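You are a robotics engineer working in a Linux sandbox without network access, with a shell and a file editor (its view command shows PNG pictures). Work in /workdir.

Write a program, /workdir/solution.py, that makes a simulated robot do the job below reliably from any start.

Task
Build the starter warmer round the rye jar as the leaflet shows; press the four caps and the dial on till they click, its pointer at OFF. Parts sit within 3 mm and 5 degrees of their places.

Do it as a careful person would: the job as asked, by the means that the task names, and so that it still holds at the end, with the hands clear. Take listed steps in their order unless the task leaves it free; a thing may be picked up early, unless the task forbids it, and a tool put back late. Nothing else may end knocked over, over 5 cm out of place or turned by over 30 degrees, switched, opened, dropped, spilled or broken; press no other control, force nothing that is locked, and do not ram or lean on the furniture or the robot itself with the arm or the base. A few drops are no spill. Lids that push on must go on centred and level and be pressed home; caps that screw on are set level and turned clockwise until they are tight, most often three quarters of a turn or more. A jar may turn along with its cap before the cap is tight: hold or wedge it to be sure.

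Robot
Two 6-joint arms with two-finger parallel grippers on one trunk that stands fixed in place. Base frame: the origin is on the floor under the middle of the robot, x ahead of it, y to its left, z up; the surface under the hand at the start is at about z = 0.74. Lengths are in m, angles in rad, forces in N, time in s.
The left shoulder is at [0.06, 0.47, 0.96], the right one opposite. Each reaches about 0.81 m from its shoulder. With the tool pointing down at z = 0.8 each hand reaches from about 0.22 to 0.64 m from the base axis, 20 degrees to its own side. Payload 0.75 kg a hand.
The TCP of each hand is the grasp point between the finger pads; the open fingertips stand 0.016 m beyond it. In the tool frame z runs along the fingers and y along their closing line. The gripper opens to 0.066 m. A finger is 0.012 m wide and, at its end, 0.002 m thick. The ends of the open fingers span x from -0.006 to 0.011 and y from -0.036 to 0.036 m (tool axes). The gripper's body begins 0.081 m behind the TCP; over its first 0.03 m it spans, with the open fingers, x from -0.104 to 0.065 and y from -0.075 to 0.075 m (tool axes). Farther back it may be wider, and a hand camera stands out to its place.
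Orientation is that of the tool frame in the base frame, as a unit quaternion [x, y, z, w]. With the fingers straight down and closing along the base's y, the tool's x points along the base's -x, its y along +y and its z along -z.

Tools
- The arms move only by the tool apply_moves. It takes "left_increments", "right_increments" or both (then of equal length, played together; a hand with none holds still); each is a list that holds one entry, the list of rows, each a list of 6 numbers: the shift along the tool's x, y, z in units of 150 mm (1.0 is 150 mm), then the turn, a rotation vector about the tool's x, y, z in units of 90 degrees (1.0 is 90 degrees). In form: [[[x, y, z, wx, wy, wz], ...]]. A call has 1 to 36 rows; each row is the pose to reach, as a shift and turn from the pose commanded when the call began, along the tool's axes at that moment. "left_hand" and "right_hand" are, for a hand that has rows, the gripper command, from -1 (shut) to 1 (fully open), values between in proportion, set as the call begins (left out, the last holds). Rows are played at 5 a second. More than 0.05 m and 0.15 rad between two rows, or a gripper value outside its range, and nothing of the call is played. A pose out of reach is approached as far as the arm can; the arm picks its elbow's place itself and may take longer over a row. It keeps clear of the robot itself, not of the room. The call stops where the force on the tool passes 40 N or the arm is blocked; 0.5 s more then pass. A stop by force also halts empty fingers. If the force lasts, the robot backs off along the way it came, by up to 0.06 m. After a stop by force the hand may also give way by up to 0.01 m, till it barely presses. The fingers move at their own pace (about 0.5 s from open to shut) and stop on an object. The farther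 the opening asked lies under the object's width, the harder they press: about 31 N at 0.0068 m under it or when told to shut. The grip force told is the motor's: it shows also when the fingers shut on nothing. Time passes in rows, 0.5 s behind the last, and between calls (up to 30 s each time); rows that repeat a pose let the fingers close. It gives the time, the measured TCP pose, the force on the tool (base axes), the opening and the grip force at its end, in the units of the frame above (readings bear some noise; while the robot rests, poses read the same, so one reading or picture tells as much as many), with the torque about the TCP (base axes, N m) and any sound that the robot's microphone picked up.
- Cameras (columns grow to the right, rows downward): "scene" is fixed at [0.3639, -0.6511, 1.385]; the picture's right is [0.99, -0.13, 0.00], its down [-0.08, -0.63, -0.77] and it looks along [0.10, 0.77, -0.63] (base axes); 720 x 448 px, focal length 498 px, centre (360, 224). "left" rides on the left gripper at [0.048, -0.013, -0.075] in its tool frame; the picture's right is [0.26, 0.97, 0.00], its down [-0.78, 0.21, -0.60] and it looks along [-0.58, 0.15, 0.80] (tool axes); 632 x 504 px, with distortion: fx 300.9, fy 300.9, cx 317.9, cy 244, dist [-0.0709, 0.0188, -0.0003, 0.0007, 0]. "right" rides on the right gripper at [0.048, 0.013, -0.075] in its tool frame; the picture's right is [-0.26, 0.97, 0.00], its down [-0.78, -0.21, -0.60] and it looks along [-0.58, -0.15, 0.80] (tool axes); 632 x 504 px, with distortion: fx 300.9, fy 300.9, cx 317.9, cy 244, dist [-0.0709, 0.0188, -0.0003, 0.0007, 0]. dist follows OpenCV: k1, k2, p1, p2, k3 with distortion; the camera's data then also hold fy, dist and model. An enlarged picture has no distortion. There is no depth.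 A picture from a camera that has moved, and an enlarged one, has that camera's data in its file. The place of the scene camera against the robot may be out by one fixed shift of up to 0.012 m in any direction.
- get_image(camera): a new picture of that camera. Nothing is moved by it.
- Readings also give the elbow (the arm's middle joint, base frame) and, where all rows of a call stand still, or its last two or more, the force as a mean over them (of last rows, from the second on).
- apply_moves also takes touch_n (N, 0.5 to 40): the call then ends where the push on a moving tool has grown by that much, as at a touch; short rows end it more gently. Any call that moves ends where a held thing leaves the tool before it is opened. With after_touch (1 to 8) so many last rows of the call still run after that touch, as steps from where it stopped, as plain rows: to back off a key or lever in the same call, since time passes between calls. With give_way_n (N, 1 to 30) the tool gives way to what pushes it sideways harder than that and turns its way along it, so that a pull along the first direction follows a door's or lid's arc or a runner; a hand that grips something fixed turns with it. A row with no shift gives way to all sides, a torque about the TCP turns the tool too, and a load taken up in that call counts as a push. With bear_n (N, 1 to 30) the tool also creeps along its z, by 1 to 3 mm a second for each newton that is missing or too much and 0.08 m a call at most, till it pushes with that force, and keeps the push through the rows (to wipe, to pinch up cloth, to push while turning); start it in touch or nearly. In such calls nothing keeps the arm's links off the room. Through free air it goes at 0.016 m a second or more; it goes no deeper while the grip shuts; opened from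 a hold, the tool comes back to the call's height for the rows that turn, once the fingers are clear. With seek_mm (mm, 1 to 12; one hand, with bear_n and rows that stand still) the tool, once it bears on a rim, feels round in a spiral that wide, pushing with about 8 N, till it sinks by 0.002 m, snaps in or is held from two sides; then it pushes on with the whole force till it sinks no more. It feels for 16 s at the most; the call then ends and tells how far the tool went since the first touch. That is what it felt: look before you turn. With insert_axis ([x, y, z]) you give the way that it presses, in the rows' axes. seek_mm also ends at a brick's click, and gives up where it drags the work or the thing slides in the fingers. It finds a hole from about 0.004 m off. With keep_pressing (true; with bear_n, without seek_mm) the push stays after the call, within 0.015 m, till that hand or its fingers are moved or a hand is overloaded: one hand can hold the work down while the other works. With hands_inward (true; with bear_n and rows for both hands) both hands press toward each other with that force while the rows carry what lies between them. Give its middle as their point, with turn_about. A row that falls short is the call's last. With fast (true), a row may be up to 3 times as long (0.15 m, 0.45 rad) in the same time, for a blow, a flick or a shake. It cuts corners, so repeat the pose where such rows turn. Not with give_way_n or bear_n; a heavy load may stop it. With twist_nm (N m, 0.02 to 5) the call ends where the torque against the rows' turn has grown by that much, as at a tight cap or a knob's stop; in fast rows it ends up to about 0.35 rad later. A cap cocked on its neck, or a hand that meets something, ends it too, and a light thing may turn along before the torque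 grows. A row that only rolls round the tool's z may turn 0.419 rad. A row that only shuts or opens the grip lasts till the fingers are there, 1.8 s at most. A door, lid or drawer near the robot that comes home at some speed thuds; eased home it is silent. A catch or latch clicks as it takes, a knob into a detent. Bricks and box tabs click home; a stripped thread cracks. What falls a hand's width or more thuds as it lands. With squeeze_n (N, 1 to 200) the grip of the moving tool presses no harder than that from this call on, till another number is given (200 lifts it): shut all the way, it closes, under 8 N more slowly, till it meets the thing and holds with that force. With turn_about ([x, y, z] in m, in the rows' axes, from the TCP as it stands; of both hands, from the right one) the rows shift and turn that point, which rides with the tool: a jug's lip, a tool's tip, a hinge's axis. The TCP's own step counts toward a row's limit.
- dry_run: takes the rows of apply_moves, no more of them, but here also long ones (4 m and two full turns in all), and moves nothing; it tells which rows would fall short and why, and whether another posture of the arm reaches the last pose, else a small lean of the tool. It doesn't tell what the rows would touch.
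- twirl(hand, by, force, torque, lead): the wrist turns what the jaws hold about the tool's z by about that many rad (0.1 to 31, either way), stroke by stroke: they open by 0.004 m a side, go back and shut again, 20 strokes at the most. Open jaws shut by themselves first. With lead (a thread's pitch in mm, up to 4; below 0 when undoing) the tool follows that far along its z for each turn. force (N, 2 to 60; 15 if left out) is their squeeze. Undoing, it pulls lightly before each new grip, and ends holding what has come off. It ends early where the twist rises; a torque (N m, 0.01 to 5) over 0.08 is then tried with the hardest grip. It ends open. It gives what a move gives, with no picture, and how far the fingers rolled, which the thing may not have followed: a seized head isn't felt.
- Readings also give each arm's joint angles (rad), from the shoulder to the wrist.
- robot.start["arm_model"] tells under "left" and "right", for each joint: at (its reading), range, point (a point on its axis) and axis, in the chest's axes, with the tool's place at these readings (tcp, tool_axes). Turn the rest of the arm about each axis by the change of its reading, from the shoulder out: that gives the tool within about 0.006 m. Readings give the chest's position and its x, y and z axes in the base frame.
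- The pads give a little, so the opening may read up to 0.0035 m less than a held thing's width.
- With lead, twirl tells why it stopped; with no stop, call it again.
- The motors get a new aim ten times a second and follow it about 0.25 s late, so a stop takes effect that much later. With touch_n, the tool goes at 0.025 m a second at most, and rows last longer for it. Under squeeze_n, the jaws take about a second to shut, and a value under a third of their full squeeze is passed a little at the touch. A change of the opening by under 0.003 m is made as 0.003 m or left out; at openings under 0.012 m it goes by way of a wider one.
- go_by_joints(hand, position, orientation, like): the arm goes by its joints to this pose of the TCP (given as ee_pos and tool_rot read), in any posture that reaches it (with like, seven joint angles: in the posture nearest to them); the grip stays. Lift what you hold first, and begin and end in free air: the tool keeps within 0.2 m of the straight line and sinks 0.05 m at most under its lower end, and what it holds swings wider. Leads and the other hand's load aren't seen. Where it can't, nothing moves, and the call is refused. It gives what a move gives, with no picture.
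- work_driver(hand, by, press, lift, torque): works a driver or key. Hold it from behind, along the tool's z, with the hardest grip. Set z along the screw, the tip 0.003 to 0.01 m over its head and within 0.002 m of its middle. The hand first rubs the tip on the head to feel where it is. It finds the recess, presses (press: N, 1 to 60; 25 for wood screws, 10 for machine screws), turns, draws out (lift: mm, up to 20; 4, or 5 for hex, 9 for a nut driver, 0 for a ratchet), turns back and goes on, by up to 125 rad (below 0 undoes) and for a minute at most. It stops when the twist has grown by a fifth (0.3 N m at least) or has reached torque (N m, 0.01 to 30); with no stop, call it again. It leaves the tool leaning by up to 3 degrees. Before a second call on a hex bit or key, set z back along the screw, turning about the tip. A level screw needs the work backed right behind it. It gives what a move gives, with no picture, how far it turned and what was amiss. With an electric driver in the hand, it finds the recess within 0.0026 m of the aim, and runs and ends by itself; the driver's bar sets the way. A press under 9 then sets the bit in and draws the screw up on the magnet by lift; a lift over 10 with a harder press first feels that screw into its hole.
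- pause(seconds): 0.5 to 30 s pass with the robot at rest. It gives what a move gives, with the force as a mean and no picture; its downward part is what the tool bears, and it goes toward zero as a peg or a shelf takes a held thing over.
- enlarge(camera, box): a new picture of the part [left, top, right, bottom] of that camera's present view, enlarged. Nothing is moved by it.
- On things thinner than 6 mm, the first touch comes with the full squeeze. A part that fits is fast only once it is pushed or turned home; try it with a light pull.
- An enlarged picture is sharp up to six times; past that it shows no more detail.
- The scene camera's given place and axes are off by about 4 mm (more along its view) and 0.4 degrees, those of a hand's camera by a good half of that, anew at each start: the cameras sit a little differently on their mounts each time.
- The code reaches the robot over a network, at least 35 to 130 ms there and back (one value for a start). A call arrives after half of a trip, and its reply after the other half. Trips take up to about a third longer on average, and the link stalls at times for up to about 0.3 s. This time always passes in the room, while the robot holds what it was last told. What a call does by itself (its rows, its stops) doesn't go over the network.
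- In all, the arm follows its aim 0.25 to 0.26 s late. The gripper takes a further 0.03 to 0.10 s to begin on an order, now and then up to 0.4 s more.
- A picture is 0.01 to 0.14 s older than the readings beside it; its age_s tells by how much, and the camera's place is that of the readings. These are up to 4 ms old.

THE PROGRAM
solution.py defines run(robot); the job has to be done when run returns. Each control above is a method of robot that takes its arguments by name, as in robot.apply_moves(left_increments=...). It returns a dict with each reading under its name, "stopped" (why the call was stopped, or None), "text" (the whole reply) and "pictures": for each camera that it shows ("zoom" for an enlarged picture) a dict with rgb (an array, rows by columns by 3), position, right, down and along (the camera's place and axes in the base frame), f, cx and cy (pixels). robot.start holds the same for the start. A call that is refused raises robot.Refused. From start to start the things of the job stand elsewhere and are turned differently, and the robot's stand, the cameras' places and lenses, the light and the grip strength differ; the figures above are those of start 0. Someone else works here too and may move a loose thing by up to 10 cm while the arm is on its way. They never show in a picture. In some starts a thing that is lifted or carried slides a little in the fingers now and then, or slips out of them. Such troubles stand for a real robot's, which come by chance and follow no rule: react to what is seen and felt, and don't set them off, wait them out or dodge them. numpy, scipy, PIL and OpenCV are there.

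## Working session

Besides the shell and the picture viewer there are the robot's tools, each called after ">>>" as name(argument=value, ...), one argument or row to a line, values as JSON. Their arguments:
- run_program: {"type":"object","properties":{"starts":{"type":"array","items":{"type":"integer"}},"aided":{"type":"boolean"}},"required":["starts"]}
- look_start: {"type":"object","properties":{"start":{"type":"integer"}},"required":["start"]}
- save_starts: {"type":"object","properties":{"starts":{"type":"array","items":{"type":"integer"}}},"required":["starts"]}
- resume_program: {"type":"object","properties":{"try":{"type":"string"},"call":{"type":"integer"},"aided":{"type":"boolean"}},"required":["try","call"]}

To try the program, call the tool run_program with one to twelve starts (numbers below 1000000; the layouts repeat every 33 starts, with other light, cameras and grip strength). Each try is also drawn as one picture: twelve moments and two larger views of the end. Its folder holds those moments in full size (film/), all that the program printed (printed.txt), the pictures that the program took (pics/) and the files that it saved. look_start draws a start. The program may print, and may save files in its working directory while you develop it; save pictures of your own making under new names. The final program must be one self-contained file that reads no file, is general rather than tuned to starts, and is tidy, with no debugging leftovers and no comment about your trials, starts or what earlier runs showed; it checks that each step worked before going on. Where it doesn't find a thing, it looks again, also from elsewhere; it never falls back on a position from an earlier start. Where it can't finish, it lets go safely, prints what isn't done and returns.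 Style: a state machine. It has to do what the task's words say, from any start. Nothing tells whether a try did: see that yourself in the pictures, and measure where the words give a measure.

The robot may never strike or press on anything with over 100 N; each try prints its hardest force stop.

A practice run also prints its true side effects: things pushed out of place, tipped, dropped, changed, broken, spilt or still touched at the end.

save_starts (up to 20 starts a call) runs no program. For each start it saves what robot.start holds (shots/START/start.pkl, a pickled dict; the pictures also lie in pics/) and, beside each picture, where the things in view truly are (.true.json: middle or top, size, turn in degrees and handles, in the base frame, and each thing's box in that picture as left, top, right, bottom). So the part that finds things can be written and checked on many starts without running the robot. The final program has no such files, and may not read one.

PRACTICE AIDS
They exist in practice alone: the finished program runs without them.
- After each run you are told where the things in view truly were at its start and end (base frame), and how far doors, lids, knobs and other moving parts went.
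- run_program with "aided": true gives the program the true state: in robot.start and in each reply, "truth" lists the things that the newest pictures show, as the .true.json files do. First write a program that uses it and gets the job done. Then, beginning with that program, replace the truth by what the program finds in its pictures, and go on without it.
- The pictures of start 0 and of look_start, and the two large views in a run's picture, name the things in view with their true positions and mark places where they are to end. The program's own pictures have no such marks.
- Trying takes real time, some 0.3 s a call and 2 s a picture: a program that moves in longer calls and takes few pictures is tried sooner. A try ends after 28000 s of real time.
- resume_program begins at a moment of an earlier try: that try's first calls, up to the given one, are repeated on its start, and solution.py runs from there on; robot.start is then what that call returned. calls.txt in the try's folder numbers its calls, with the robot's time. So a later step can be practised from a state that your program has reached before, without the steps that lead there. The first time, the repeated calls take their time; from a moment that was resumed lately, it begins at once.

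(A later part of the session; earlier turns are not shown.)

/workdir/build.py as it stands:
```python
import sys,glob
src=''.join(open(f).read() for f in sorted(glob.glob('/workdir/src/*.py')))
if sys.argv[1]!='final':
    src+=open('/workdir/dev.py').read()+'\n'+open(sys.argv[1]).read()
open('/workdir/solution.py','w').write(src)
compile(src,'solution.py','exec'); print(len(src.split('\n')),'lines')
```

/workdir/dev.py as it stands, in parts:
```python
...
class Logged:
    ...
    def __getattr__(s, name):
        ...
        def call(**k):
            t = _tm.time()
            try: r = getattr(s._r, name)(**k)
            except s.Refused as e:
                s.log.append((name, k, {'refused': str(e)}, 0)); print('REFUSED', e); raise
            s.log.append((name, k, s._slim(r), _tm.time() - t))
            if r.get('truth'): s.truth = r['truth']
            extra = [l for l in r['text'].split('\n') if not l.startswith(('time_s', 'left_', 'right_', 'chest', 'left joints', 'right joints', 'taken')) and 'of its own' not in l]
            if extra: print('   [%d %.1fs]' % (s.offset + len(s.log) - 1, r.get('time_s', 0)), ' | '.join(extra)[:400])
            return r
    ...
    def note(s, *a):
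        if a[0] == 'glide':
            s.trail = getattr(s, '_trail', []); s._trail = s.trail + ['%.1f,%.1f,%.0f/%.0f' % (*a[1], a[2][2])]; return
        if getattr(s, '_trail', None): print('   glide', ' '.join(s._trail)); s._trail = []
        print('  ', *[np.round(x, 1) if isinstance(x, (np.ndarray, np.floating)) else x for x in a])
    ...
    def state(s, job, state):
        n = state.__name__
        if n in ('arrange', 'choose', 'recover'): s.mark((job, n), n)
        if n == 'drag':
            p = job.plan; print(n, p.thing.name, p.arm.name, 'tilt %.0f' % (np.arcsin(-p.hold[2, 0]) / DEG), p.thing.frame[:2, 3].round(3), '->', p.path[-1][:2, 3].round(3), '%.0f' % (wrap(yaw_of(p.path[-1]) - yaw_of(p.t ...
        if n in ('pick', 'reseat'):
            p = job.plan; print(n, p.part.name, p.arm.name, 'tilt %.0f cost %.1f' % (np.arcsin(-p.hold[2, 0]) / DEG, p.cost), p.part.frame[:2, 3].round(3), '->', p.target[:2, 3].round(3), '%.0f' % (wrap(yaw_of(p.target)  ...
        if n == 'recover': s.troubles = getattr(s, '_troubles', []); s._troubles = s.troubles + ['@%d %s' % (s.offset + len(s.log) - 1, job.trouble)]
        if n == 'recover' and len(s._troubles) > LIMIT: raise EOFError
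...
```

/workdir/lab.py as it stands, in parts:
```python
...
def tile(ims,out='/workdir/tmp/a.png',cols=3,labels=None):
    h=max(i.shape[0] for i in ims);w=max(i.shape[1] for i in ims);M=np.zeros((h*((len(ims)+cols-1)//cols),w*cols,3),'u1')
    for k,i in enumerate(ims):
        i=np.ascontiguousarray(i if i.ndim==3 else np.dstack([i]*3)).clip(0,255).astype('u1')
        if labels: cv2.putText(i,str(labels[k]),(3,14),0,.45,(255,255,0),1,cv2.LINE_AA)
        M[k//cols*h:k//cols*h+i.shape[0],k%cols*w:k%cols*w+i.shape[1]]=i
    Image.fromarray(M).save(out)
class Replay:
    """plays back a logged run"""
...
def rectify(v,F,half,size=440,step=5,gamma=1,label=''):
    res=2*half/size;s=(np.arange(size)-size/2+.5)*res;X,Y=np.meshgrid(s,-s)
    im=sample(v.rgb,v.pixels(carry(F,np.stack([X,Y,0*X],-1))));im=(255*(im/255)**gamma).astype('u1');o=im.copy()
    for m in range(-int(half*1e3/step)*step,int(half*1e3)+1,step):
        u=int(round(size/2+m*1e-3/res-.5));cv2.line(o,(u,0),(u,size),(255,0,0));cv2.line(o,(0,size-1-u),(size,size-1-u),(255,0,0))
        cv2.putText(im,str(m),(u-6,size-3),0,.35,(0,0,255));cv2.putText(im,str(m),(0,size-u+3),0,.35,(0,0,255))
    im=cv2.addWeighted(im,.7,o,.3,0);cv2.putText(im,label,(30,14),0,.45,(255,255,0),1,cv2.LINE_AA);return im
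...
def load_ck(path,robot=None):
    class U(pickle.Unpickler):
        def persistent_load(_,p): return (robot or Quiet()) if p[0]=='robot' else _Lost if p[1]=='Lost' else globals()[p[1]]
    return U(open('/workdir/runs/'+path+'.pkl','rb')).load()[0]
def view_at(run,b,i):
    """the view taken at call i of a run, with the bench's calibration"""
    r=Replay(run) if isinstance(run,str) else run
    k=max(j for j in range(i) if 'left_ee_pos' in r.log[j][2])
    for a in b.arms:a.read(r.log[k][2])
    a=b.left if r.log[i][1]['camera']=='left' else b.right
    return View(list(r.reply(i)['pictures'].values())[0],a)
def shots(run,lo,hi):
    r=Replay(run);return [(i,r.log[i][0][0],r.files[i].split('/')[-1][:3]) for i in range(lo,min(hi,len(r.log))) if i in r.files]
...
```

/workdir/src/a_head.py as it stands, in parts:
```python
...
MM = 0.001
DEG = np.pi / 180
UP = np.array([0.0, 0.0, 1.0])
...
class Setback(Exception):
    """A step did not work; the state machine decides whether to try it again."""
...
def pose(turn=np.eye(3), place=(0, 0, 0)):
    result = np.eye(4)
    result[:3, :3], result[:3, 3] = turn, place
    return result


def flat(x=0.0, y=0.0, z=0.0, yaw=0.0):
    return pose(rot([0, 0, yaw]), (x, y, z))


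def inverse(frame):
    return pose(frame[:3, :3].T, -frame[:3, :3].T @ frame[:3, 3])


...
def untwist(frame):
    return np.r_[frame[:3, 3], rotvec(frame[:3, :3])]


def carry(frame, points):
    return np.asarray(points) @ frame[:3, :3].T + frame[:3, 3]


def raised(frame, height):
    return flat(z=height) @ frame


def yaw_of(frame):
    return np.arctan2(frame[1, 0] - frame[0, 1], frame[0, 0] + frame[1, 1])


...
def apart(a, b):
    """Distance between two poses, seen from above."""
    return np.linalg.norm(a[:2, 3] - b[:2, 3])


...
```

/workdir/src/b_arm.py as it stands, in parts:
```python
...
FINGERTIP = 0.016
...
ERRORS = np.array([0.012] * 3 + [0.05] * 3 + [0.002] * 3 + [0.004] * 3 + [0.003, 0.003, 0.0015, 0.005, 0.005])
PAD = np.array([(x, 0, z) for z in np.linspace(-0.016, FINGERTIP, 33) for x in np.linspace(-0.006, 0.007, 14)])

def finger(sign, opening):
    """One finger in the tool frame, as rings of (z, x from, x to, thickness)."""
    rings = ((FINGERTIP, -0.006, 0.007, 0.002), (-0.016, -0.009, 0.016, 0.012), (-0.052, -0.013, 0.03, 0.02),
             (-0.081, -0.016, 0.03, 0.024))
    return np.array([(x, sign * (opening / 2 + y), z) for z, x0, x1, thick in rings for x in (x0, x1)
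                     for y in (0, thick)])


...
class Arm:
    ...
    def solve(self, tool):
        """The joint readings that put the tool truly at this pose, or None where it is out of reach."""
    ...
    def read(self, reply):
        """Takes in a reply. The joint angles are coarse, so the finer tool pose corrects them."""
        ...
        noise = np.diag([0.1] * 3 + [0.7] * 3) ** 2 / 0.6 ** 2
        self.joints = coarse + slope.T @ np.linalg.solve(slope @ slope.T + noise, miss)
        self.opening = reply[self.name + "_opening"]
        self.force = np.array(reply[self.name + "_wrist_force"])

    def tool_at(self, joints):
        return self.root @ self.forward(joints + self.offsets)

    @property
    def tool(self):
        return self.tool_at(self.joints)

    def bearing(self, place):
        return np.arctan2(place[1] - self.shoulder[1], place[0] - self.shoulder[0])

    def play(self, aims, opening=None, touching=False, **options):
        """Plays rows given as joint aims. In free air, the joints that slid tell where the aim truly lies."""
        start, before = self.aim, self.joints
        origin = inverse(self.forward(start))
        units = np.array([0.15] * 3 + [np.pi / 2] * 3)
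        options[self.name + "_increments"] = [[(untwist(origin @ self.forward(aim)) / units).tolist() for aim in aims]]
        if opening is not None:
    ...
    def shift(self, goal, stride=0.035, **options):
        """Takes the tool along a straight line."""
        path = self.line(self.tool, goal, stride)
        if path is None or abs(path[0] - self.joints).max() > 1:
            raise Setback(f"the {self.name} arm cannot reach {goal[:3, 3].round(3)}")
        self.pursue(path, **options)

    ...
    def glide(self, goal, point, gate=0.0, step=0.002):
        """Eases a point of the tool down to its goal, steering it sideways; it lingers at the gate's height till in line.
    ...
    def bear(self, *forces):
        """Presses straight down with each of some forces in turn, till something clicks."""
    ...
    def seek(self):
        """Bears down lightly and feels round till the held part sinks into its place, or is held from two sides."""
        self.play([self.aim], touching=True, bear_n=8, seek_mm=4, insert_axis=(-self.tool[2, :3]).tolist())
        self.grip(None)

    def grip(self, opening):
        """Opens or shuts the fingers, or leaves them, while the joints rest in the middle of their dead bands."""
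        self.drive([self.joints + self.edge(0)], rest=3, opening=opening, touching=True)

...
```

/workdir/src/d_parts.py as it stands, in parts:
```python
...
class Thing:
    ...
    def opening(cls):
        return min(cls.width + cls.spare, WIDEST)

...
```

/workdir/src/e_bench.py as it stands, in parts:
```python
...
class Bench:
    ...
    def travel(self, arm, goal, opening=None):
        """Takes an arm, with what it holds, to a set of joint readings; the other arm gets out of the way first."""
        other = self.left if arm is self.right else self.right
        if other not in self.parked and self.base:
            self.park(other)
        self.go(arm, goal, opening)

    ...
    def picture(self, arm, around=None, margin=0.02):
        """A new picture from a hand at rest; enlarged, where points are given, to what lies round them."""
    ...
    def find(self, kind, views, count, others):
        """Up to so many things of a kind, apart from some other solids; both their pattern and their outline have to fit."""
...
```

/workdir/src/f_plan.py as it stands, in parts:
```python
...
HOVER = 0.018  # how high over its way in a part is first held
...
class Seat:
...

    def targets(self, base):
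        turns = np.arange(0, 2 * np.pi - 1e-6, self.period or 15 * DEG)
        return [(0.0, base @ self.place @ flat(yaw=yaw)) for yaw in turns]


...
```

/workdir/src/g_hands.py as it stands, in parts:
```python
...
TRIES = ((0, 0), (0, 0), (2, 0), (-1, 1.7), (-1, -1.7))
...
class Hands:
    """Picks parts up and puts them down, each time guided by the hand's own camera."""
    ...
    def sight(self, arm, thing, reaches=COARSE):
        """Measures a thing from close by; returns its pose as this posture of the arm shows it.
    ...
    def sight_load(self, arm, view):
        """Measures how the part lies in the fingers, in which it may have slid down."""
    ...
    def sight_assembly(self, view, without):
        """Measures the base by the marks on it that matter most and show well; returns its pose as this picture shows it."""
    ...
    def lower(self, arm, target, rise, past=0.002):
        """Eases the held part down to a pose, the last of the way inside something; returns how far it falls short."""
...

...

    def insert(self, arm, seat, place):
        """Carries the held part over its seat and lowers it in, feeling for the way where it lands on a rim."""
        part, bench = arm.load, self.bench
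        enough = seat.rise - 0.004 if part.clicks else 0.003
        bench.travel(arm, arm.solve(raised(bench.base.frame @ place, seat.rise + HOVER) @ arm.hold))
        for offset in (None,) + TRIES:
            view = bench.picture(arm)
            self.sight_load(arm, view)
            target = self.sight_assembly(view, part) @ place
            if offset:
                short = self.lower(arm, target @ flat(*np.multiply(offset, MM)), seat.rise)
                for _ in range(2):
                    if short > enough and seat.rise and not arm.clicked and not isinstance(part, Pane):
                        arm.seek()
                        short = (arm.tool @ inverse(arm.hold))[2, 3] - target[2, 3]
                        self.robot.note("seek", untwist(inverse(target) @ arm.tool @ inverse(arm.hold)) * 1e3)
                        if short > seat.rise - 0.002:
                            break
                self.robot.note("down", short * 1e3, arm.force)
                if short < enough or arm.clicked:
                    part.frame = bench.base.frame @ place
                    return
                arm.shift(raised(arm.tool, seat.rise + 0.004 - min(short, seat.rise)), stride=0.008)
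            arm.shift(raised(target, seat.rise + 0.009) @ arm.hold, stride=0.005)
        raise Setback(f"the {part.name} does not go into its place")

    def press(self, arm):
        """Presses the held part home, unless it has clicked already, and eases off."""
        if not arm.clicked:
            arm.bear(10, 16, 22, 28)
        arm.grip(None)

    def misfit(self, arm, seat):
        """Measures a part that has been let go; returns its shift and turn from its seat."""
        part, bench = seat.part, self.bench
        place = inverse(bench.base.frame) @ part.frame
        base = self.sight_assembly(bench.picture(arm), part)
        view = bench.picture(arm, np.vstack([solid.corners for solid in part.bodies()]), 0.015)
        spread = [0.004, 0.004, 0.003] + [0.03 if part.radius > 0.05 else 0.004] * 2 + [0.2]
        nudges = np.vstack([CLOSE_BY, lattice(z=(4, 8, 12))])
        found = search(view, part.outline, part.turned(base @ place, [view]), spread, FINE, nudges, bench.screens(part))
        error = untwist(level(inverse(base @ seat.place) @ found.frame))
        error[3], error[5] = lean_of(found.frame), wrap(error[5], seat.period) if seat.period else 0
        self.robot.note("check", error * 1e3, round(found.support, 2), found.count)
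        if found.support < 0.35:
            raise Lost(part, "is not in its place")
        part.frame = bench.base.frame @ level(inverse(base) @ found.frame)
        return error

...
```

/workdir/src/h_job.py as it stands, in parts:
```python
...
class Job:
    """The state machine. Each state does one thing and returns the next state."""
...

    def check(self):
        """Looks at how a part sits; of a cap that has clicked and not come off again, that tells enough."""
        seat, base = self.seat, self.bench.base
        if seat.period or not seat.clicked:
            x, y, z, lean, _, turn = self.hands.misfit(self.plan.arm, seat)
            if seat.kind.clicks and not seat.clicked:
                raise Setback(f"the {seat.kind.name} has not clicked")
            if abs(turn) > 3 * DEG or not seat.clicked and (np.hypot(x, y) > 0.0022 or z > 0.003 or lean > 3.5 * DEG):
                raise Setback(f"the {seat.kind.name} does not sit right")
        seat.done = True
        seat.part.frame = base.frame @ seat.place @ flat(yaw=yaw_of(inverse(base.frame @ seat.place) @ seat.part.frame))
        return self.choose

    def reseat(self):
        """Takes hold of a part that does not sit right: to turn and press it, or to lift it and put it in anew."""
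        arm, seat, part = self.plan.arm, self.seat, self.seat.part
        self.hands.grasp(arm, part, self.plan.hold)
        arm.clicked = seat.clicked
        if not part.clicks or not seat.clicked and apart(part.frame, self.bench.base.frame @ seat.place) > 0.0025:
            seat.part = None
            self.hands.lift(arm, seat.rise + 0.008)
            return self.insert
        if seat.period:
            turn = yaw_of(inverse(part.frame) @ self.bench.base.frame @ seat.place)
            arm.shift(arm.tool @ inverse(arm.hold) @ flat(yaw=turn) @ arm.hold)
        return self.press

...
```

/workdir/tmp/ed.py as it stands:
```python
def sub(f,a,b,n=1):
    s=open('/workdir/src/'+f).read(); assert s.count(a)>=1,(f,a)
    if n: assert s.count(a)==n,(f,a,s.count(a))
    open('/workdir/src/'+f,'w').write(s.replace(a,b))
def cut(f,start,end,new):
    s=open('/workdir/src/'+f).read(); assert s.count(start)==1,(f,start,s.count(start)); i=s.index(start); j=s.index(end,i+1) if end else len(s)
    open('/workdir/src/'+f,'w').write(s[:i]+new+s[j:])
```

View /workdir/runs/027_start7/tips.png

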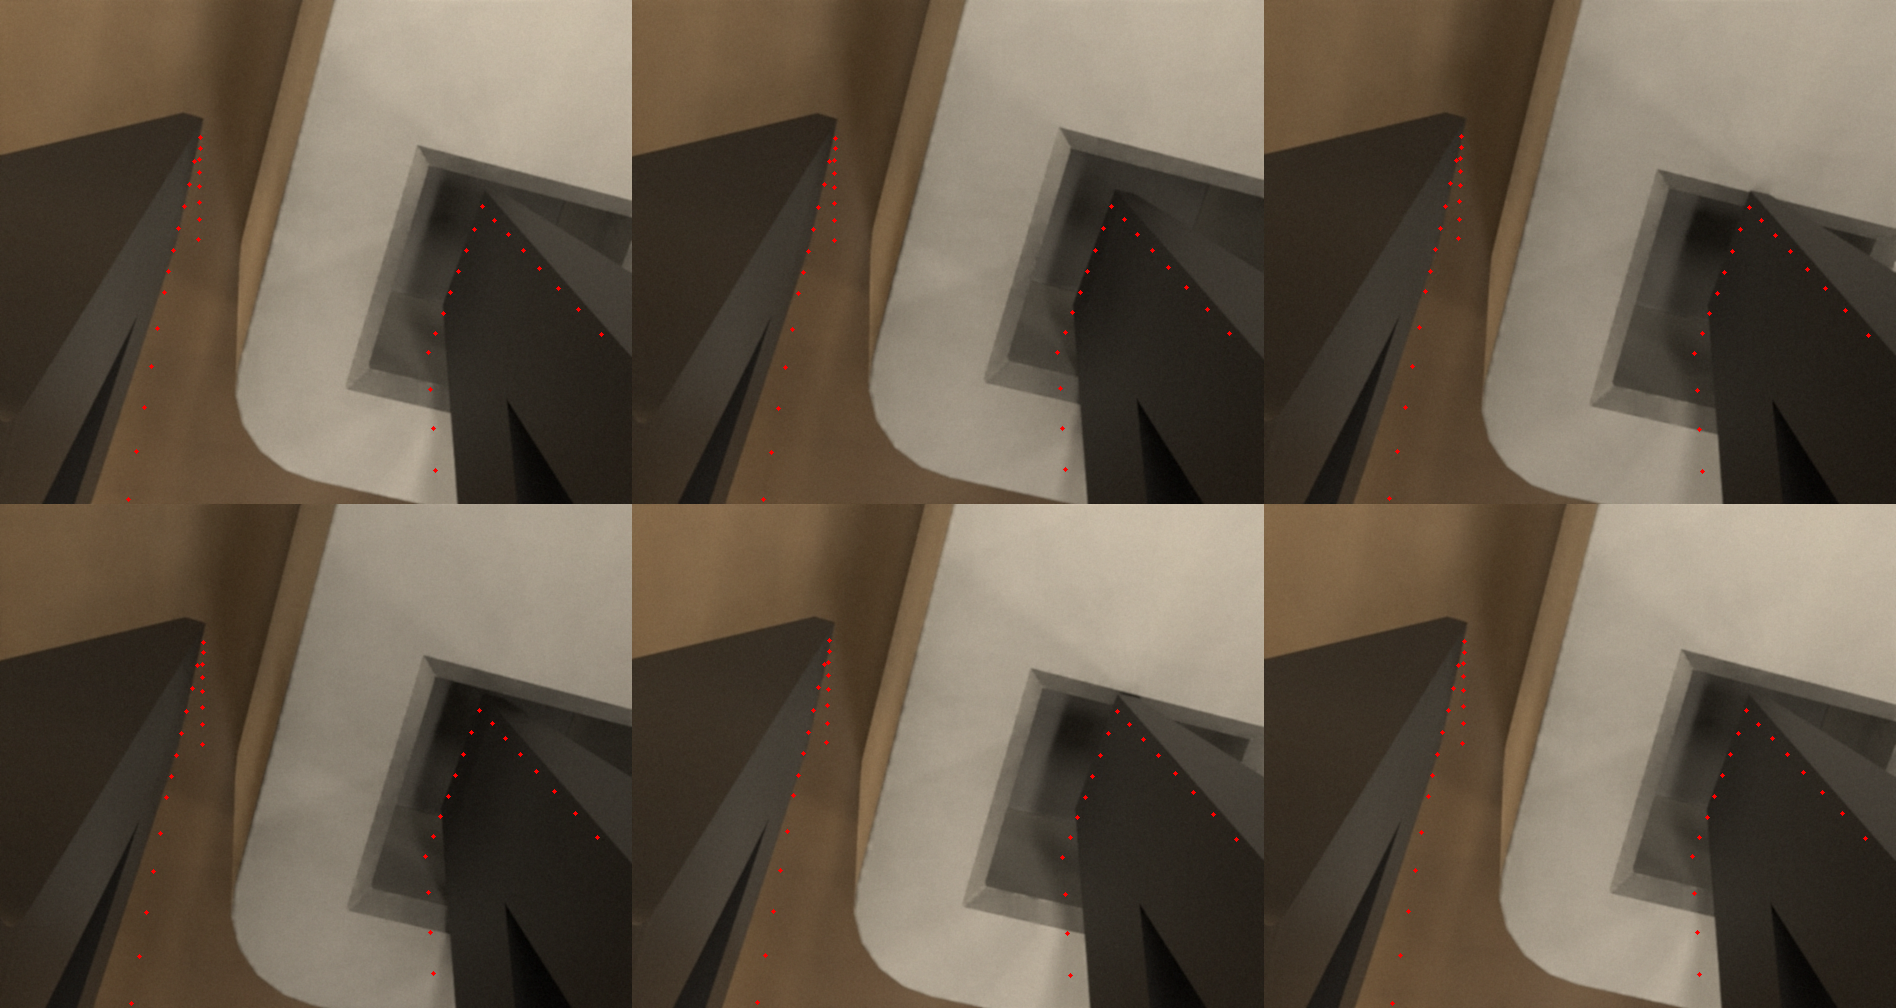

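```bash
cd /workdir && cat > exp/t_tip.py <<'E'
exec(open('/workdir/lab.py').read())
import os
ims=[];lab=[]
for run in ['026_start1','026_start3','026_start5','026_start6','026_start7','026_start9','024_start0','024_start2','024_start4']:
    r=Replay(run);ck=min(int(f[3:-4]) for f in os.listdir('/workdir/runs/'+run) if f.startswith('ck_'))
    b=load_ck(f'{run}/ck_{ck}')[0].bench
    V=[view_at(r,b,i) for i,k,_ in shots(run,ck-20,ck+1) if k=='g']
    for a in b.arms:
        W=[v for v in V if v.arm is a and v.opening>.06]
        v=W[-1];med=np.max([w.rgb for w in W],0);out=[]
        for sign in(-1,1):
            # rectify into the plane of the pad
            F=v.tool@pose(np.array([[1,0,0],[0,0,1],[0,-1,0.]]),(0,sign*v.opening/2,.008));v.rgb=med
            if sign*a.side>0: ims.append(rectify(v,F,.016,200,4,.6));lab.append(run[9:]+a.name[0])
        print(run,a.name,(a.errors[6:12]*1e3).round(1))
tile(ims,cols=6,labels=lab)
E
python3 exp/t_tip.py
```

```text
026_start1 left [ 3.5 -0.1  1.  -0.6  1.2 -0. ]
026_start1 right [ 1.8  1.3  0.1 -4.5  0.1 -0.7]
026_start3 left [ 0.8 -0.4 -0.3 -2.4  0.  -0.2]
026_start3 right [ 0.8  1.9 -4.4 -2.6  0.8  0.6]
026_start5 left [ 0.1 -0.  -1.5  1.  -0.6 -0.5]
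026_start5 right [-1.  -1.7 -2.  -1.6  0.5  0.5]
026_start6 left [ 0.8  0.7 -1.1 -5.1 -0.6 -0.8]
026_start6 right [ 2.7 -0.9  0.  -0.7  0.2 -0.2]
026_start7 left [-0.6  1.  -3.6  0.8 -0.2 -0.2]
026_start7 right [-0.6  2.1  0.6 -4.9  0.1  0.7]
026_start9 left [ 0.4 -1.4 -1.9 -3.1 -1.8 -1.4]
026_start9 right [-2.2  0.8  0.8  1.7  1.9  1.6]
024_start0 left [ 0.2 -0.3  0.3  2.   2.4  1.2]
024_start0 right [ 0.8  0.4 -0.8 -6.1  3.6  2.7]
024_start2 left [-1.4 -0.5  0.6 -7.4 -1.1 -0.5]
024_start2 right [-1.  -0.5 -4.1  2.8  0.6  0.9]
024_start4 left [ 0.7  0.9 -0.4 -3.7 -1.8 -1.4]
024_start4 right [-0.6  1.1 -2.4 -5.2  5.1  3.2]
```

View /workdir/tmp/a.png

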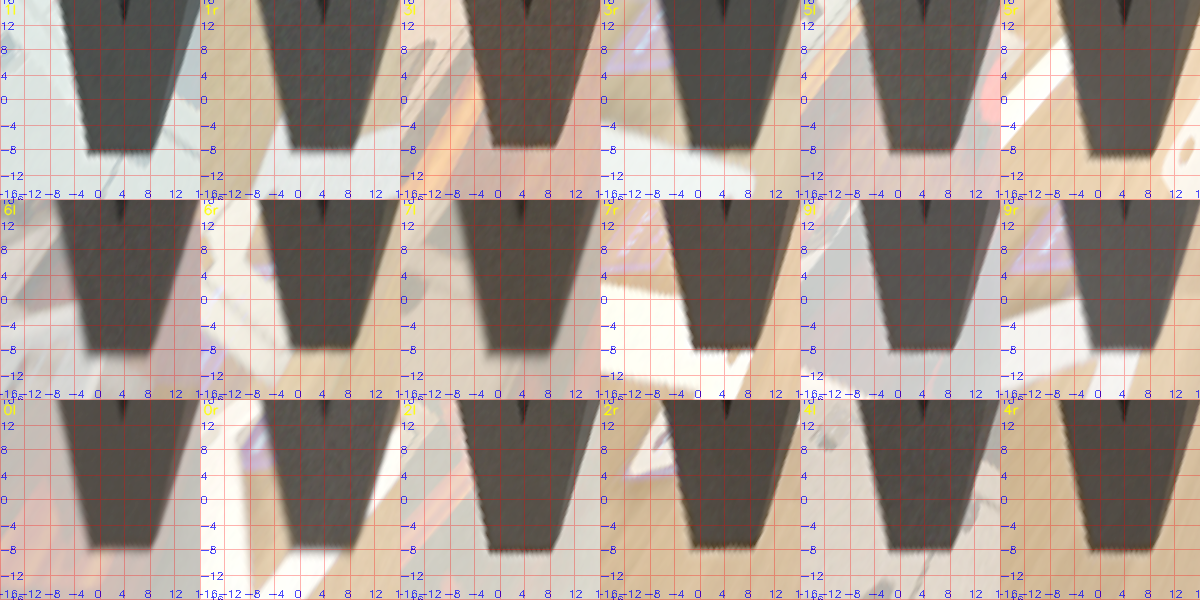

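```bash
cd /workdir && python3 - <<'E'
exec(open('/workdir/tmp/ed.py').read())
sub('b_arm.py','np.linspace(-0.006, 0.007, 14)','np.linspace(-0.002, 0.009, 12)')
sub('b_arm.py','(FINGERTIP, -0.006, 0.007, 0.002), (-0.016, -0.009, 0.016, 0.012)','(FINGERTIP, -0.003, 0.009, 0.002), (-0.016, -0.007, 0.018, 0.012)')
E
for s in 1 3 6 9; do echo == $s; awk '/^(pick|reseat) jar/{p=1} /^pick post/{p=0} p' runs/026_start$s/trace.txt | grep -v "^@" | cut -c1-250 | tail -n 26; done
```

```text
== 1
   sight jar [ 1.1  0.2 -0.2 -0.3  0.2  0.9] 0.96 52
   glide -1.7,-0.4,13/1 -2.2,-0.9,9/2 -1.3,-0.6,9/2 -0.2,-0.4,9/3 0.0,-0.1,7/1 0.2,-0.1,6/1 0.2,-0.1,4/2 1.3,0.4,3/2 0.6,0.2,1/2 0.6,0.3,-1/2
   sight jar [-0.  -0.  -0.2 -0.5 -1.  -8. ] 0.95 53
   grip [ -0.6  -0.1   0.7  -0.3 -21.5  -7. ] 52.900000000000006
   hold [ -0.1  -0.    0.   -0.8 -10.3   1. ] 0.98 40
   base [-0.4  0.  -0.2  0.2 -0.2  1.6] 0.94 79 2
   hold [ 0.   0.  -0.   0.5 -0.1 -0.5] 1.0 42
   base [ 0.1 -0.  -0.1  0.1 -0.2  0.5] 0.9 72 2
   glide 2.1,-0.4,10/1 0.4,0.1,8/0 -0.0,0.2,6/0 -0.7,-1.2,3/1 -0.6,-1.2,2/2 -0.6,-1.0,2/2 1.0,2.9,2/6 0.9,3.2,1/8
   down -0.6 [1.7 0.2 8.2]
   base [-0.2  0.2  0.   0.2  0.1 -1.1] 0.94 108 2
   check [-0.9 -2.8 -0.2  1.1 -0.   0. ] 0.86 48
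Setback: the jar does not sit right.
reseat jar left tilt -0 cost 0.0 [0.319 0.057] -> [0.318 0.054] 5
   sight jar [ 0.  -0.5 -1.3 -0.5  1.  10.8] 0.61 33
   glide -0.2,0.7,11/2 -0.3,0.7,10/2 0.3,-0.5,9/2 0.3,-0.5,8/2 0.2,-0.3,6/2 -0.0,-0.2,4/2 -0.7,0.9,2/1 -0.9,1.3,0/1
   sight jar [-0.7  0.6  0.1 -0.9 -0.2 -2.6] 0.82 46
   grip [ 1.   0.5  1.3 -1.1  1.  -4.9] 52.6
   hold [ -0.3  -0.   -1.1  -0.8 -12.4   1.6] 0.88 35
   base [ 0.3 -0.2 -0.  -0.9  0.1  1.7] 0.9 88 2
   hold [ -0.    0.1   0.2  -0.1 -10.1   0.7] 0.88 36
   base [-0.1 -0.1 -0.1 -0.8 -0.2 -0. ] 0.88 84 2
   glide -0.4,-1.5,8/-0 -0.5,-0.3,6/0 -0.7,-0.0,3/-0 -0.8,0.1,3/0 -0.4,-0.1,3/0 0.2,-0.8,2/0 0.6,-1.2,1/7 1.1,-1.3,1/13
   down -0.7 [ 0.6 -2.5 13.4]
   base [ 0.2  0.3 -0.6 -0.8 -0.1  0. ] 0.92 98 2
   check [-0.2  0.2 -0.2  1.  -0.   0. ] 0.69 37
== 3
pick jar right tilt 15 cost 1.4 [ 0.549 -0.215] -> [0.358 0.07 ] 30
   sight jar [ 0.4  1.2 -0.4 -0.4  0.3 -5.1] 0.95 53
   glide -2.6,-1.2,11/1 -0.2,0.4,11/1 0.4,0.4,10/1 0.2,-0.2,8/2 0.0,-0.9,6/2 -0.6,-1.5,2/1 -0.7,-1.3,-1/1
   sight jar [-0.2  0.1 -0.4  0.3  0.3  1.8] 0.96 54
   grip [ 1.3 -1.   0.3  2.5 -8.1  3.8] 52.3
   hold [-0.  -0.1  0.1 -0.1 -2.7 -0. ] 0.98 40
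   base [-0.  -0.3 -0.3 -0.3  0.1  1.2] 0.88 77 2
   hold [-0.  -0.  -0.   1.3  0.5 -1.5] 0.95 39
   base [ 0.2  0.2  0.1 -0.1  0.1 -0.4] 0.9 79 2
   glide 1.5,-1.0,6/-0 0.2,-1.5,4/-1 -0.1,-1.3,4/-1 -0.5,0.4,3/-0 -0.6,0.5,2/1 -0.3,1.3,2/1 0.1,2.0,1/9
   down -0.6 [3.6 6.2 9.1]
   base [ 0.3  0.3 -0.2 -0.3 -0.   0.1] 0.91 86 2
   check [-0.3  2.   0.1  0.3  0.   0. ] 0.91 51
== 6
pick jar right tilt 25 cost 3.8 [ 0.587 -0.057] -> [0.34  0.066] 13
   sight jar [ 0.2  0.5 -0.1 -0.1 -0.3  4.8] 0.95 53
   glide -3.3,-1.8,11/1 -1.6,-0.3,12/2 -0.3,1.1,11/1 -0.1,-0.2,9/2 -0.6,-0.7,6/1 -0.6,-0.6,6/2 -0.4,-0.5,5/3 -0.3,-0.5,3/1 -0.3,-0.7,1/2 0.6,0.1,1/2 0.0,-0.4,-3/2
   sight jar [-0.1  0.   0.1 -0.5 -0.5 -3.4] 0.96 54
   grip [  1.7  -0.4   3.    1.5 -34.8  -4.2] 52.8
   hold [-0.1  0.   0.  -2.3 -4.5  4.7] 0.95 39
   base [-0.  -0.7 -0.1  0.5 -0.5 -2.2] 1.0 87 2
   hold [-0.  -0.   0.1 -0.2 -0.2  0.5] 0.95 39
   base [ 0.5  0.1  0.   0.5 -0.6 -1.7] 0.99 86 2
   glide 1.4,-0.3,13/1 1.4,0.4,12/1 1.3,0.8,12/-0 0.4,-0.1,9/1 -0.1,-1.0,6/1 -0.8,-0.8,5/-1 -0.9,-0.5,5/0 -1.8,-1.0,3/-0 -1.5,-1.1,2/0 0.9,2.1,2/1 1.3,1.9,2/4 1.9,2.7,2/5 1.7,1.9,2/9
   down -0.3 [ 0.  -0.4  9. ]
   base [-0.6  0.3 -0.1  1.2  0.   1.1] 0.97 97 2
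   check [-0.3 -1.2  0.4  0.6 -0.   0. ] 0.95 53
== 9
   [500 679.8s] stops so far: 1, the hardest at 40 N
   [501 680.6s] stops so far: 1, the hardest at 40 N
   [502 681.5s] stops so far: 1, the hardest at 40 N
   glide -0.1,0.4,9/1 -0.2,0.6,6/1 -0.2,0.4,5/2 0.2,-0.2,3/3 0.3,-0.3,1/2 0.1,-0.4,0/2
   sight jar [-0.1 -0.3  0.1 -0.2 -0.2  4.3] 0.82 46
   [504 683.4s] stops so far: 1, the hardest at 40 N
   grip [-0.2 -0.  -0.  -0.3  4.1  7.5] 52.6
   [505 684.5s] stops so far: 1, the hardest at 40 N
   [506 686.5s] stops so far: 1, the hardest at 40 N
   hold [-0.2  0.1 -0.7  0.8 -4.1 -1.2] 0.92 36
   base [-0.3 -0.2 -0.2 -0.1  0.4 -1.6] 0.92 79 2
   [508 687.8s] stops so far: 1, the hardest at 40 N
   hold [-0.   0.   0.1 -0.3 -2.9 -1. ] 0.95 38
   base [-0.2 -0.1  0.1 -0.   0.6  0.4] 0.96 87 2
   [510 688.9s] stops so far: 1, the hardest at 40 N
   [511 689.7s] stops so far: 1, the hardest at 40 N
   [512 690.5s] stops so far: 1, the hardest at 40 N
   [513 691.4s] stops so far: 1, the hardest at 40 N
   [514 692.2s] stops so far: 1, the hardest at 40 N
   [515 693.0s] stops so far: 1, the hardest at 40 N
   glide 1.2,-1.4,8/0 0.6,-0.4,7/1 0.2,-0.3,6/1 -0.3,-0.2,4/2 0.0,-0.4,2/2 0.2,-0.7,1/12
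   down -0.7 [ 2.8 -3.3 12.5]
   [516 694.4s] stops so far: 1, the hardest at 40 N
   [517 695.9s] stops so far: 1, the hardest at 40 N
   base [ 0.2 -0.2 -0.2 -0.3  0.2 -0.8] 0.94 118 2
   check [-0.3 -0.3 -0.3  0.2  0.   0. ] 0.8 43
```

```bash
cd /workdir && for s in 5 9; do echo == $s; awk '/^(pick|reseat) dial/{p=1} /^pick (heat|jar|cap|top|lid)/{p=0} p' runs/026_start$s/trace.txt | grep -v "^@" | grep -v "s\] stops so far" | grep -vE "^   (sight|hold|base)" | cut -c1-230 | tail -n 42; done; grep -n -m1 -B6 -A3 "stops so far" runs/026_start9/trace.txt | cut -c1-420
```

```text
== 5
pick dial left tilt 15 cost 1.6 [0.377 0.217] -> [ 0.424 -0.031] -55
   glide -0.7,-3.3,12/2 0.9,-2.8,10/2 1.4,-1.1,10/1 0.8,0.5,9/1 0.4,0.7,9/1 0.1,1.1,8/3 -0.3,0.2,8/2 0.2,-0.7,7/2 -0.6,-0.6,7/1 -0.2,0.2,5/1 -0.1,0.2,3/3 -0.8,0.8,-0/2
   grip [ 0.3  1.1 -0.3 -9.7 -3.8 10.4] 25.4
   glide -0.2,-0.6,19/2 -0.4,-0.3,16/1 -0.3,-0.3,16/2 -0.4,-0.6,14/1 -0.4,-0.1,10/2 -0.0,-0.1,9/1 0.3,-0.3,6/1 0.3,-0.1,6/2 -0.2,-0.2,3/2 0.2,-0.4,2/4 0.3,-0.8,2/8
   down 0.5 [-2.   2.5  7.7]
   bear 10 [ 5.3 -9.5 14.2] [-0.2  0.7 -0.2]
   bear 16 [  7.6 -10.9  17.3] [-0.6  1.1 -1. ]
   bear 22 [  8.2 -15.5  19.7] [-3.9  3.1 -5.7]
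   [291 404.8s] heard: snap
   bear 28 [ 15.4 -21.   28. ] [-3.9  3.2 -5.8]
   [292 406.3s] heard: pop
   check [ 0.3  0.4  1.3  1.2  0.  10.4] 0.99 95
Setback: the dial has not clicked.
reseat dial right tilt 5 cost 0.1 [ 0.423 -0.031] -> [ 0.423 -0.031] -1
   glide 0.9,0.6,12/1 1.0,0.2,10/1 -0.4,-1.6,8/0 -0.7,-1.7,6/1 -0.8,-1.5,4/2 0.4,0.4,2/1 0.8,0.7,1/1 0.9,0.9,0/3
   grip [-0.9  0.2 -0.9 -0.2 -7.1  2.3] 25.9
   bear 10 [ 3.4  7.1 16.6] [-0.4  0.1 -1. ]
   bear 16 [ 4.8  8.4 17.1] [-0.6  0.  -1. ]
   bear 22 [ 5.   8.4 16.5] [-2.8 -2.2 -6.3]
   bear 28 [ 0.9  3.1 21.4] [-3.4 -2.7 -6.8]
   check [-0.6  0.6  1.   1.   0.   4.6] 0.96 90
Setback: the dial has not clicked.
reseat dial right tilt 5 cost 0.1 [ 0.423 -0.032] -> [ 0.423 -0.031] -0
   glide 0.1,0.4,12/0 -0.2,0.2,11/1 -0.2,0.2,10/1 -0.0,0.3,8/1 0.1,0.8,7/2 -0.2,0.8,7/2 -0.2,-1.2,3/1 -0.6,-1.5,1/1 1.1,0.4,0/2
   grip [ -0.7  -0.4  -1.4  -1.2 -10.9   2.9] 25.9
   bear 10 [ 3.6  4.6 14.4] [-0.4  0.1 -0.4]
   [339 456.5s] heard: snap
   bear 16 [ 7.4  9.2 16.1] [-1.4 -1.1 -3.9]
   check [ -0.3  -0.   -0.4   2.    0.  -13.6] 0.98 92
== 9
pick dial left tilt 10 cost 1.0 [0.306 0.191] -> [ 0.384 -0.039] 140
   glide 1.1,0.2,12/2 0.3,0.7,10/3 -0.7,0.7,8/2 -1.1,0.9,8/1 -1.2,1.0,7/2 -1.4,0.4,4/2 -1.0,1.1,1/1 0.9,-0.4,-1/1
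   grip [ 1.8  0.6 -0.3 -1.1  5.3 16. ] 25.7
   [377 541.5s] the left tool went since the first touch: [-0.0001, 0.0008, -0.0076] | stopped in row 1 (left hand): it sank and bears again, or is held from two sides; the commanded pose is now the measured one
   glide 0.0,0.4,19/2 -0.2,0.5,18/2 -0.7,1.3,14/2 -0.9,1.5,12/2 0.2,-0.9,11/2 0.6,-1.2,10/12
   seek [ -0.4  -0.5   1.  -16.9  12.9  -1.6]
   down 1.0 [ 2.7 -3.4 -0.7]
   bear 10 [ 5.1 -9.5 11.6] [-0.6  0.4 -1.2]
   bear 16 [  8.2 -13.9  15.8] [-0.7  0.6 -1.4]
   bear 22 [ 10.4 -16.9  18.5] [-0.8  0.9 -1.4]
   bear 28 [-1.5  4.5  0. ] [-3.3  4.1 -5.7]
   check [ 0.1  0.   1.7  1.9  0.  -1.5] 0.99 93
Setback: the dial has not clicked.
reseat dial right tilt -0 cost 0.0 [ 0.383 -0.039] -> [ 0.383 -0.039] 0
   glide 0.7,-1.4,11/1 0.7,-1.4,11/1 0.9,-1.1,11/1 0.8,-1.2,10/1 0.0,-0.5,10/0 -0.3,0.4,10/2 0.2,1.3,9/1 -0.5,0.2,8/2 -0.9,0.1,6/2 -0.5,0.4,5/2 0.0,1.0,5/2 0.0,0.1,2/1 0.1,0.3,0/3
   grip [ -0.2   0.4  -1.2   0.8 -13.6   0.8] 25.4
   bear 10 [ 3.2  4.5 15. ] [ 0.  -0.7  0.1]
   [410 579.3s] heard: snap | stops so far: 1, the hardest at 40 N
   bear 16 [ 4.8  6.3 16.6] [ 0.  -0.7 -1. ]
   check [-0.7  0.9  0.7  0.2  0.  -5.2] 0.96 90
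99-   glide 0.0,0.4,19/2 -0.2,0.5,18/2 -0.7,1.3,14/2 -0.9,1.5,12/2 0.2,-0.9,11/2 0.6,-1.2,10/12
100-   seek [ -0.4  -0.5   1.  -16.9  12.9  -1.6]
101-   down 1.0 [ 2.7 -3.4 -0.7]
102-   bear 10 [ 5.1 -9.5 11.6] [-0.6  0.4 -1.2]
103-   bear 16 [  8.2 -13.9  15.8] [-0.7  0.6 -1.4]
104-   bear 22 [ 10.4 -16.9  18.5] [-0.8  0.9 -1.4]
105:   [382 548.1s] stops so far: 1, the hardest at 40 N | stopped in row 3 (left hand): the force on the tool passed its limit at 40 N (the readings are from after the stop); the commanded pose is now the measured one
106-   bear 28 [-1.5  4.5  0. ] [-3.3  4.1 -5.7]
107-   [383 549.5s] stops so far: 1, the hardest at 40 N
108-   [384 550.9s] stops so far: 1, the hardest at 40 N
```

```bash
cd /workdir && python3 - <<'E'
exec(open('/workdir/tmp/ed.py').read())
cut('g_hands.py','    def press(self, arm):','    def misfit(','''    def press(self, arm):
        """Presses the held part down as hard as the grip allows, unless it has clicked already, and eases off."""
        if not arm.clicked:
            arm.bear(10, 15)
        arm.grip(None)

    def push(self, arm, part):
        """Presses a part that has just been let go harder, with the shut fingertips on its top."""
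        start, heights = arm.tool, carry(arm.tool, PAD)[:, 2]
        tip = PAD[heights < heights.min() + 0.0005].mean(0)
        goal = flat(*carry(self.sight(arm, part), part.height * UP) - carry(start, tip)) @ start
        arm.grip(0)
        arm.shift(raised(goal, 0.009), stride=0.006)
        arm.glide(raised(goal, -0.003), tip, gate=0.007)
        arm.bear(10, 15, 20, 25, 30)
        arm.shift(start, stride=0.006, touching=True)
        arm.grip(part.opening())

''')
cut('g_hands.py','    def insert(self, arm, seat, place):','    def press(','''    def enter(self, arm, seat, target):
        """Lowers the held part into a seat that guides it, feeling for the way where it lands on a rim; tells whether it is in."""
        enough = seat.rise - 0.004 if arm.load.clicks else 0.003
        short = self.lower(arm, target, seat.rise)
        for _ in range(2):
            if short > enough and not arm.clicked and not isinstance(arm.load, Pane):
                arm.seek()
                short = (arm.tool @ inverse(arm.hold))[2, 3] - target[2, 3]
                self.robot.note("seek", untwist(inverse(target) @ arm.tool @ inverse(arm.hold)) * 1e3)
                if short > seat.rise - 0.002:
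                    break
        self.robot.note("down", short * 1e3, arm.force)
        return short < enough or arm.clicked

    def land(self, arm, target):
        """Lowers the held part on a seat that does not guide it; tells whether it stands well there."""
        return self.lower(arm, target, 0.0, past=0.0) < 0.003 and apart(arm.tool @ inverse(arm.hold), target) < 0.0013

    def insert(self, arm, seat, place):
        """Carries the held part over its seat and puts it in, looking at both before each try."""
        part, bench = arm.load, self.bench
        bench.travel(arm, arm.solve(raised(bench.base.frame @ place, seat.rise + HOVER) @ arm.hold))
        for offset in (None,) + TRIES:
            view = bench.picture(arm)
            self.sight_load(arm, view)
            target = self.sight_assembly(view, part) @ place
            if offset:
                if self.enter(arm, seat, target @ flat(*np.multiply(offset, MM))) if seat.rise else self.land(arm, target):
                    part.frame = bench.base.frame @ place
                    return
                depth = target[2, 3] + seat.rise - (arm.tool @ inverse(arm.hold))[2, 3]
                arm.shift(raised(arm.tool, 0.004 + max(depth, 0)), stride=0.008)
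            arm.shift(raised(target, seat.rise + 0.009) @ arm.hold, stride=0.005)
        raise Setback(f"the {part.name} does not go into its place")

''')
cut('h_job.py','    def check(self):','    def reseat(self):','''    def check(self):
        """Looks at how a part sits; of a cap that has clicked and not come off again, that tells enough."""
        seat, base = self.seat, self.bench.base
        if seat.period or not seat.clicked:
            x, y, z, lean, _, turn = self.hands.misfit(self.plan.arm, seat)
            if abs(turn) > 3 * DEG or not seat.clicked and (np.hypot(x, y) > 0.0022 or z > seat.slack or lean > 3.5 * DEG):
                raise Setback(f"the {seat.kind.name} does not sit right")
            if seat.kind.clicks and not seat.clicked:
                return self.push
        seat.done = True
        seat.part.frame = base.frame @ seat.place @ flat(yaw=yaw_of(inverse(base.frame @ seat.place) @ seat.part.frame))
        return self.choose

    def push(self):
        arm, seat = self.plan.arm, self.seat
        self.hands.push(arm, seat.part)
        seat.clicked = arm.clicked
        if not seat.clicked:
            raise Setback(f"the {seat.kind.name} has not clicked")
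        return self.check

''')
sub('f_plan.py','''    def targets(self, base):''','''    @property
    def slack(self):
        """How high a part may stand and yet count as in, or as ready to be pressed."""
        return self.rise - 0.004 if self.kind.clicks else 0.003

    def targets(self, base):''')
sub('g_hands.py','''        enough = seat.rise - 0.004 if arm.load.clicks else 0.003
''','')
sub('g_hands.py','short > enough and','short > seat.slack and')
sub('g_hands.py','short < enough or','short < seat.slack or')
s=open('dev.py').read()
s=s.replace("""'taken')) and""","""'taken', 'stops so far')) and""")
s=s.replace("if n in ('pick', 'reseat'):","if n in ('pick', 'reseat', 'push'):")
open('dev.py','w').write(s)
E
grep -n -B1 "^pick dial" runs/026_start5/trace.txt; grep -n -B1 "^pick cap" runs/026_start1/trace.txt | tail -12
cat > exp/r_push.py <<'E'
exec(open('/workdir/exp/r_job.py').read(),globals())
E
python3 - <<'E'
s=open('/workdir/exp/r_job.py').read()
open('/workdir/exp/r_push.py','w').write(s+'''
Hands.press=lambda s,arm: arm.grip(None)
_choose=Job.choose
def choose(s):
    s.n=getattr(s,'n',0)+1
    if s.n>N: raise EOFError
    return _choose(s)
Job.choose=choose
N=2
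''')
E
python3 build.py exp/r_push.py
```

```text
65-@252 365s choose
66:pick dial left tilt 15 cost 1.6 [0.377 0.217] -> [ 0.424 -0.031] -55
245-@800 927s choose
246:pick cap right tilt 5 cost 0.7 [ 0.275 -0.135] -> [0.371 0.007] -27
--
259-@831 962s choose
260:pick cap right tilt -5 cost 0.1 [ 0.377 -0.345] -> [0.271 0.001] 48
--
274-@868 1002s choose
275:pick cap right tilt 25 cost 3.9 [ 0.257 -0.174] -> [0.365 0.107] -72
--
288-@899 1037s choose
289:pick cap right tilt -20 cost 2.3 [ 0.256 -0.296] -> [0.266 0.102] -117
2241 lines
```

```bash
cd /workdir && sed -i 's/^N=2/N=3/' exp/r_push.py && python3 build.py exp/r_push.py && echo /workdir/runs/026_start5/ck_252.pkl > resume.txt
```

```text
2241 lines
```

>>> resume_program(
  try="026_start5",
  call=252,
)

```text
start 5: the program ran to its end; ended at 487 s after 122 calls; force stops 0; side effects: none; picture: runs/028_start5/film.png
truly, at the start (base frame, m): warmer base middle [0.553, 0.032, 0.762], turned -95.0 degrees; heat plate middle [0.355, 0.027, 0.746], turned -158.0 degrees; rye starter jar middle [0.668, -0.113, 0.778], turned 150.0 degrees; corner post middle [0.507, 0.306, 0.813], turned -87.0 degrees; warmer pane middle [0.501, 0.189, 0.794], turned -88.0 degrees; corner post middle [0.557, 0.309, 0.813], turned -87.0 degrees; warmer pane middle [0.546, 0.191, 0.794], turned -88.0 degrees; corner post middle [0.607, 0.312, 0.813], turned -87.0 degrees; warmer pane middle [0.591, 0.193, 0.794], turned -88.0 degrees; corner post middle [0.656, 0.314, 0.813], turned -87.0 degrees; warmer pane middle [0.636, 0.195, 0.794], turned -88.0 degrees; top frame middle [0.537, -0.196, 0.744], turned -111.0 degrees; warmer lid middle [0.679, -0.217, 0.755], turned 7.0 degrees; post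 cap middle [0.416, -0.051, 0.746], turned -162.0 degrees; post cap middle [0.34, -0.096, 0.746], turned -99.0 degrees; post cap middle [0.352, -0.164, 0.746], turned -148.0 degrees
truly, at the end (base frame, m): warmer base middle [0.387, 0.032, 0.762], turned 3.0 degrees; heat plate middle [0.385, 0.06, 0.779], turned 160.0 degrees; rye starter jar middle [0.386, 0.061, 0.823], turned -146.0 degrees; corner post middle [0.489, 0.311, 0.813], turned -86.0 degrees; warmer pane middle [0.475, 0.198, 0.794], turned -78.0 degrees; corner post middle [0.538, 0.316, 0.813], turned -84.0 degrees; warmer pane middle [0.52, 0.206, 0.794], turned -78.0 degrees; corner post middle [0.589, 0.318, 0.813], turned -86.0 degrees; warmer pane middle [0.564, 0.215, 0.794], turned -79.0 degrees; corner post middle [0.64, 0.321, 0.813], turned -86.0 degrees; warmer pane middle [0.608, 0.223, 0.794], turned -79.0 degrees; top frame middle [0.537, -0.196, 0.744], turned -111.0 degrees; warmer lid middle [0.679, -0.217, 0.755], turned 7.0 degrees; post cap middle [0.371, -0.225, 0.746], turned -162.0 degrees; post cap middle [0.386, -0.161, 0.746], turned -99.0 degrees; post cap middle [0.352, -0.164, 0.746], turned -148.0 degrees
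```

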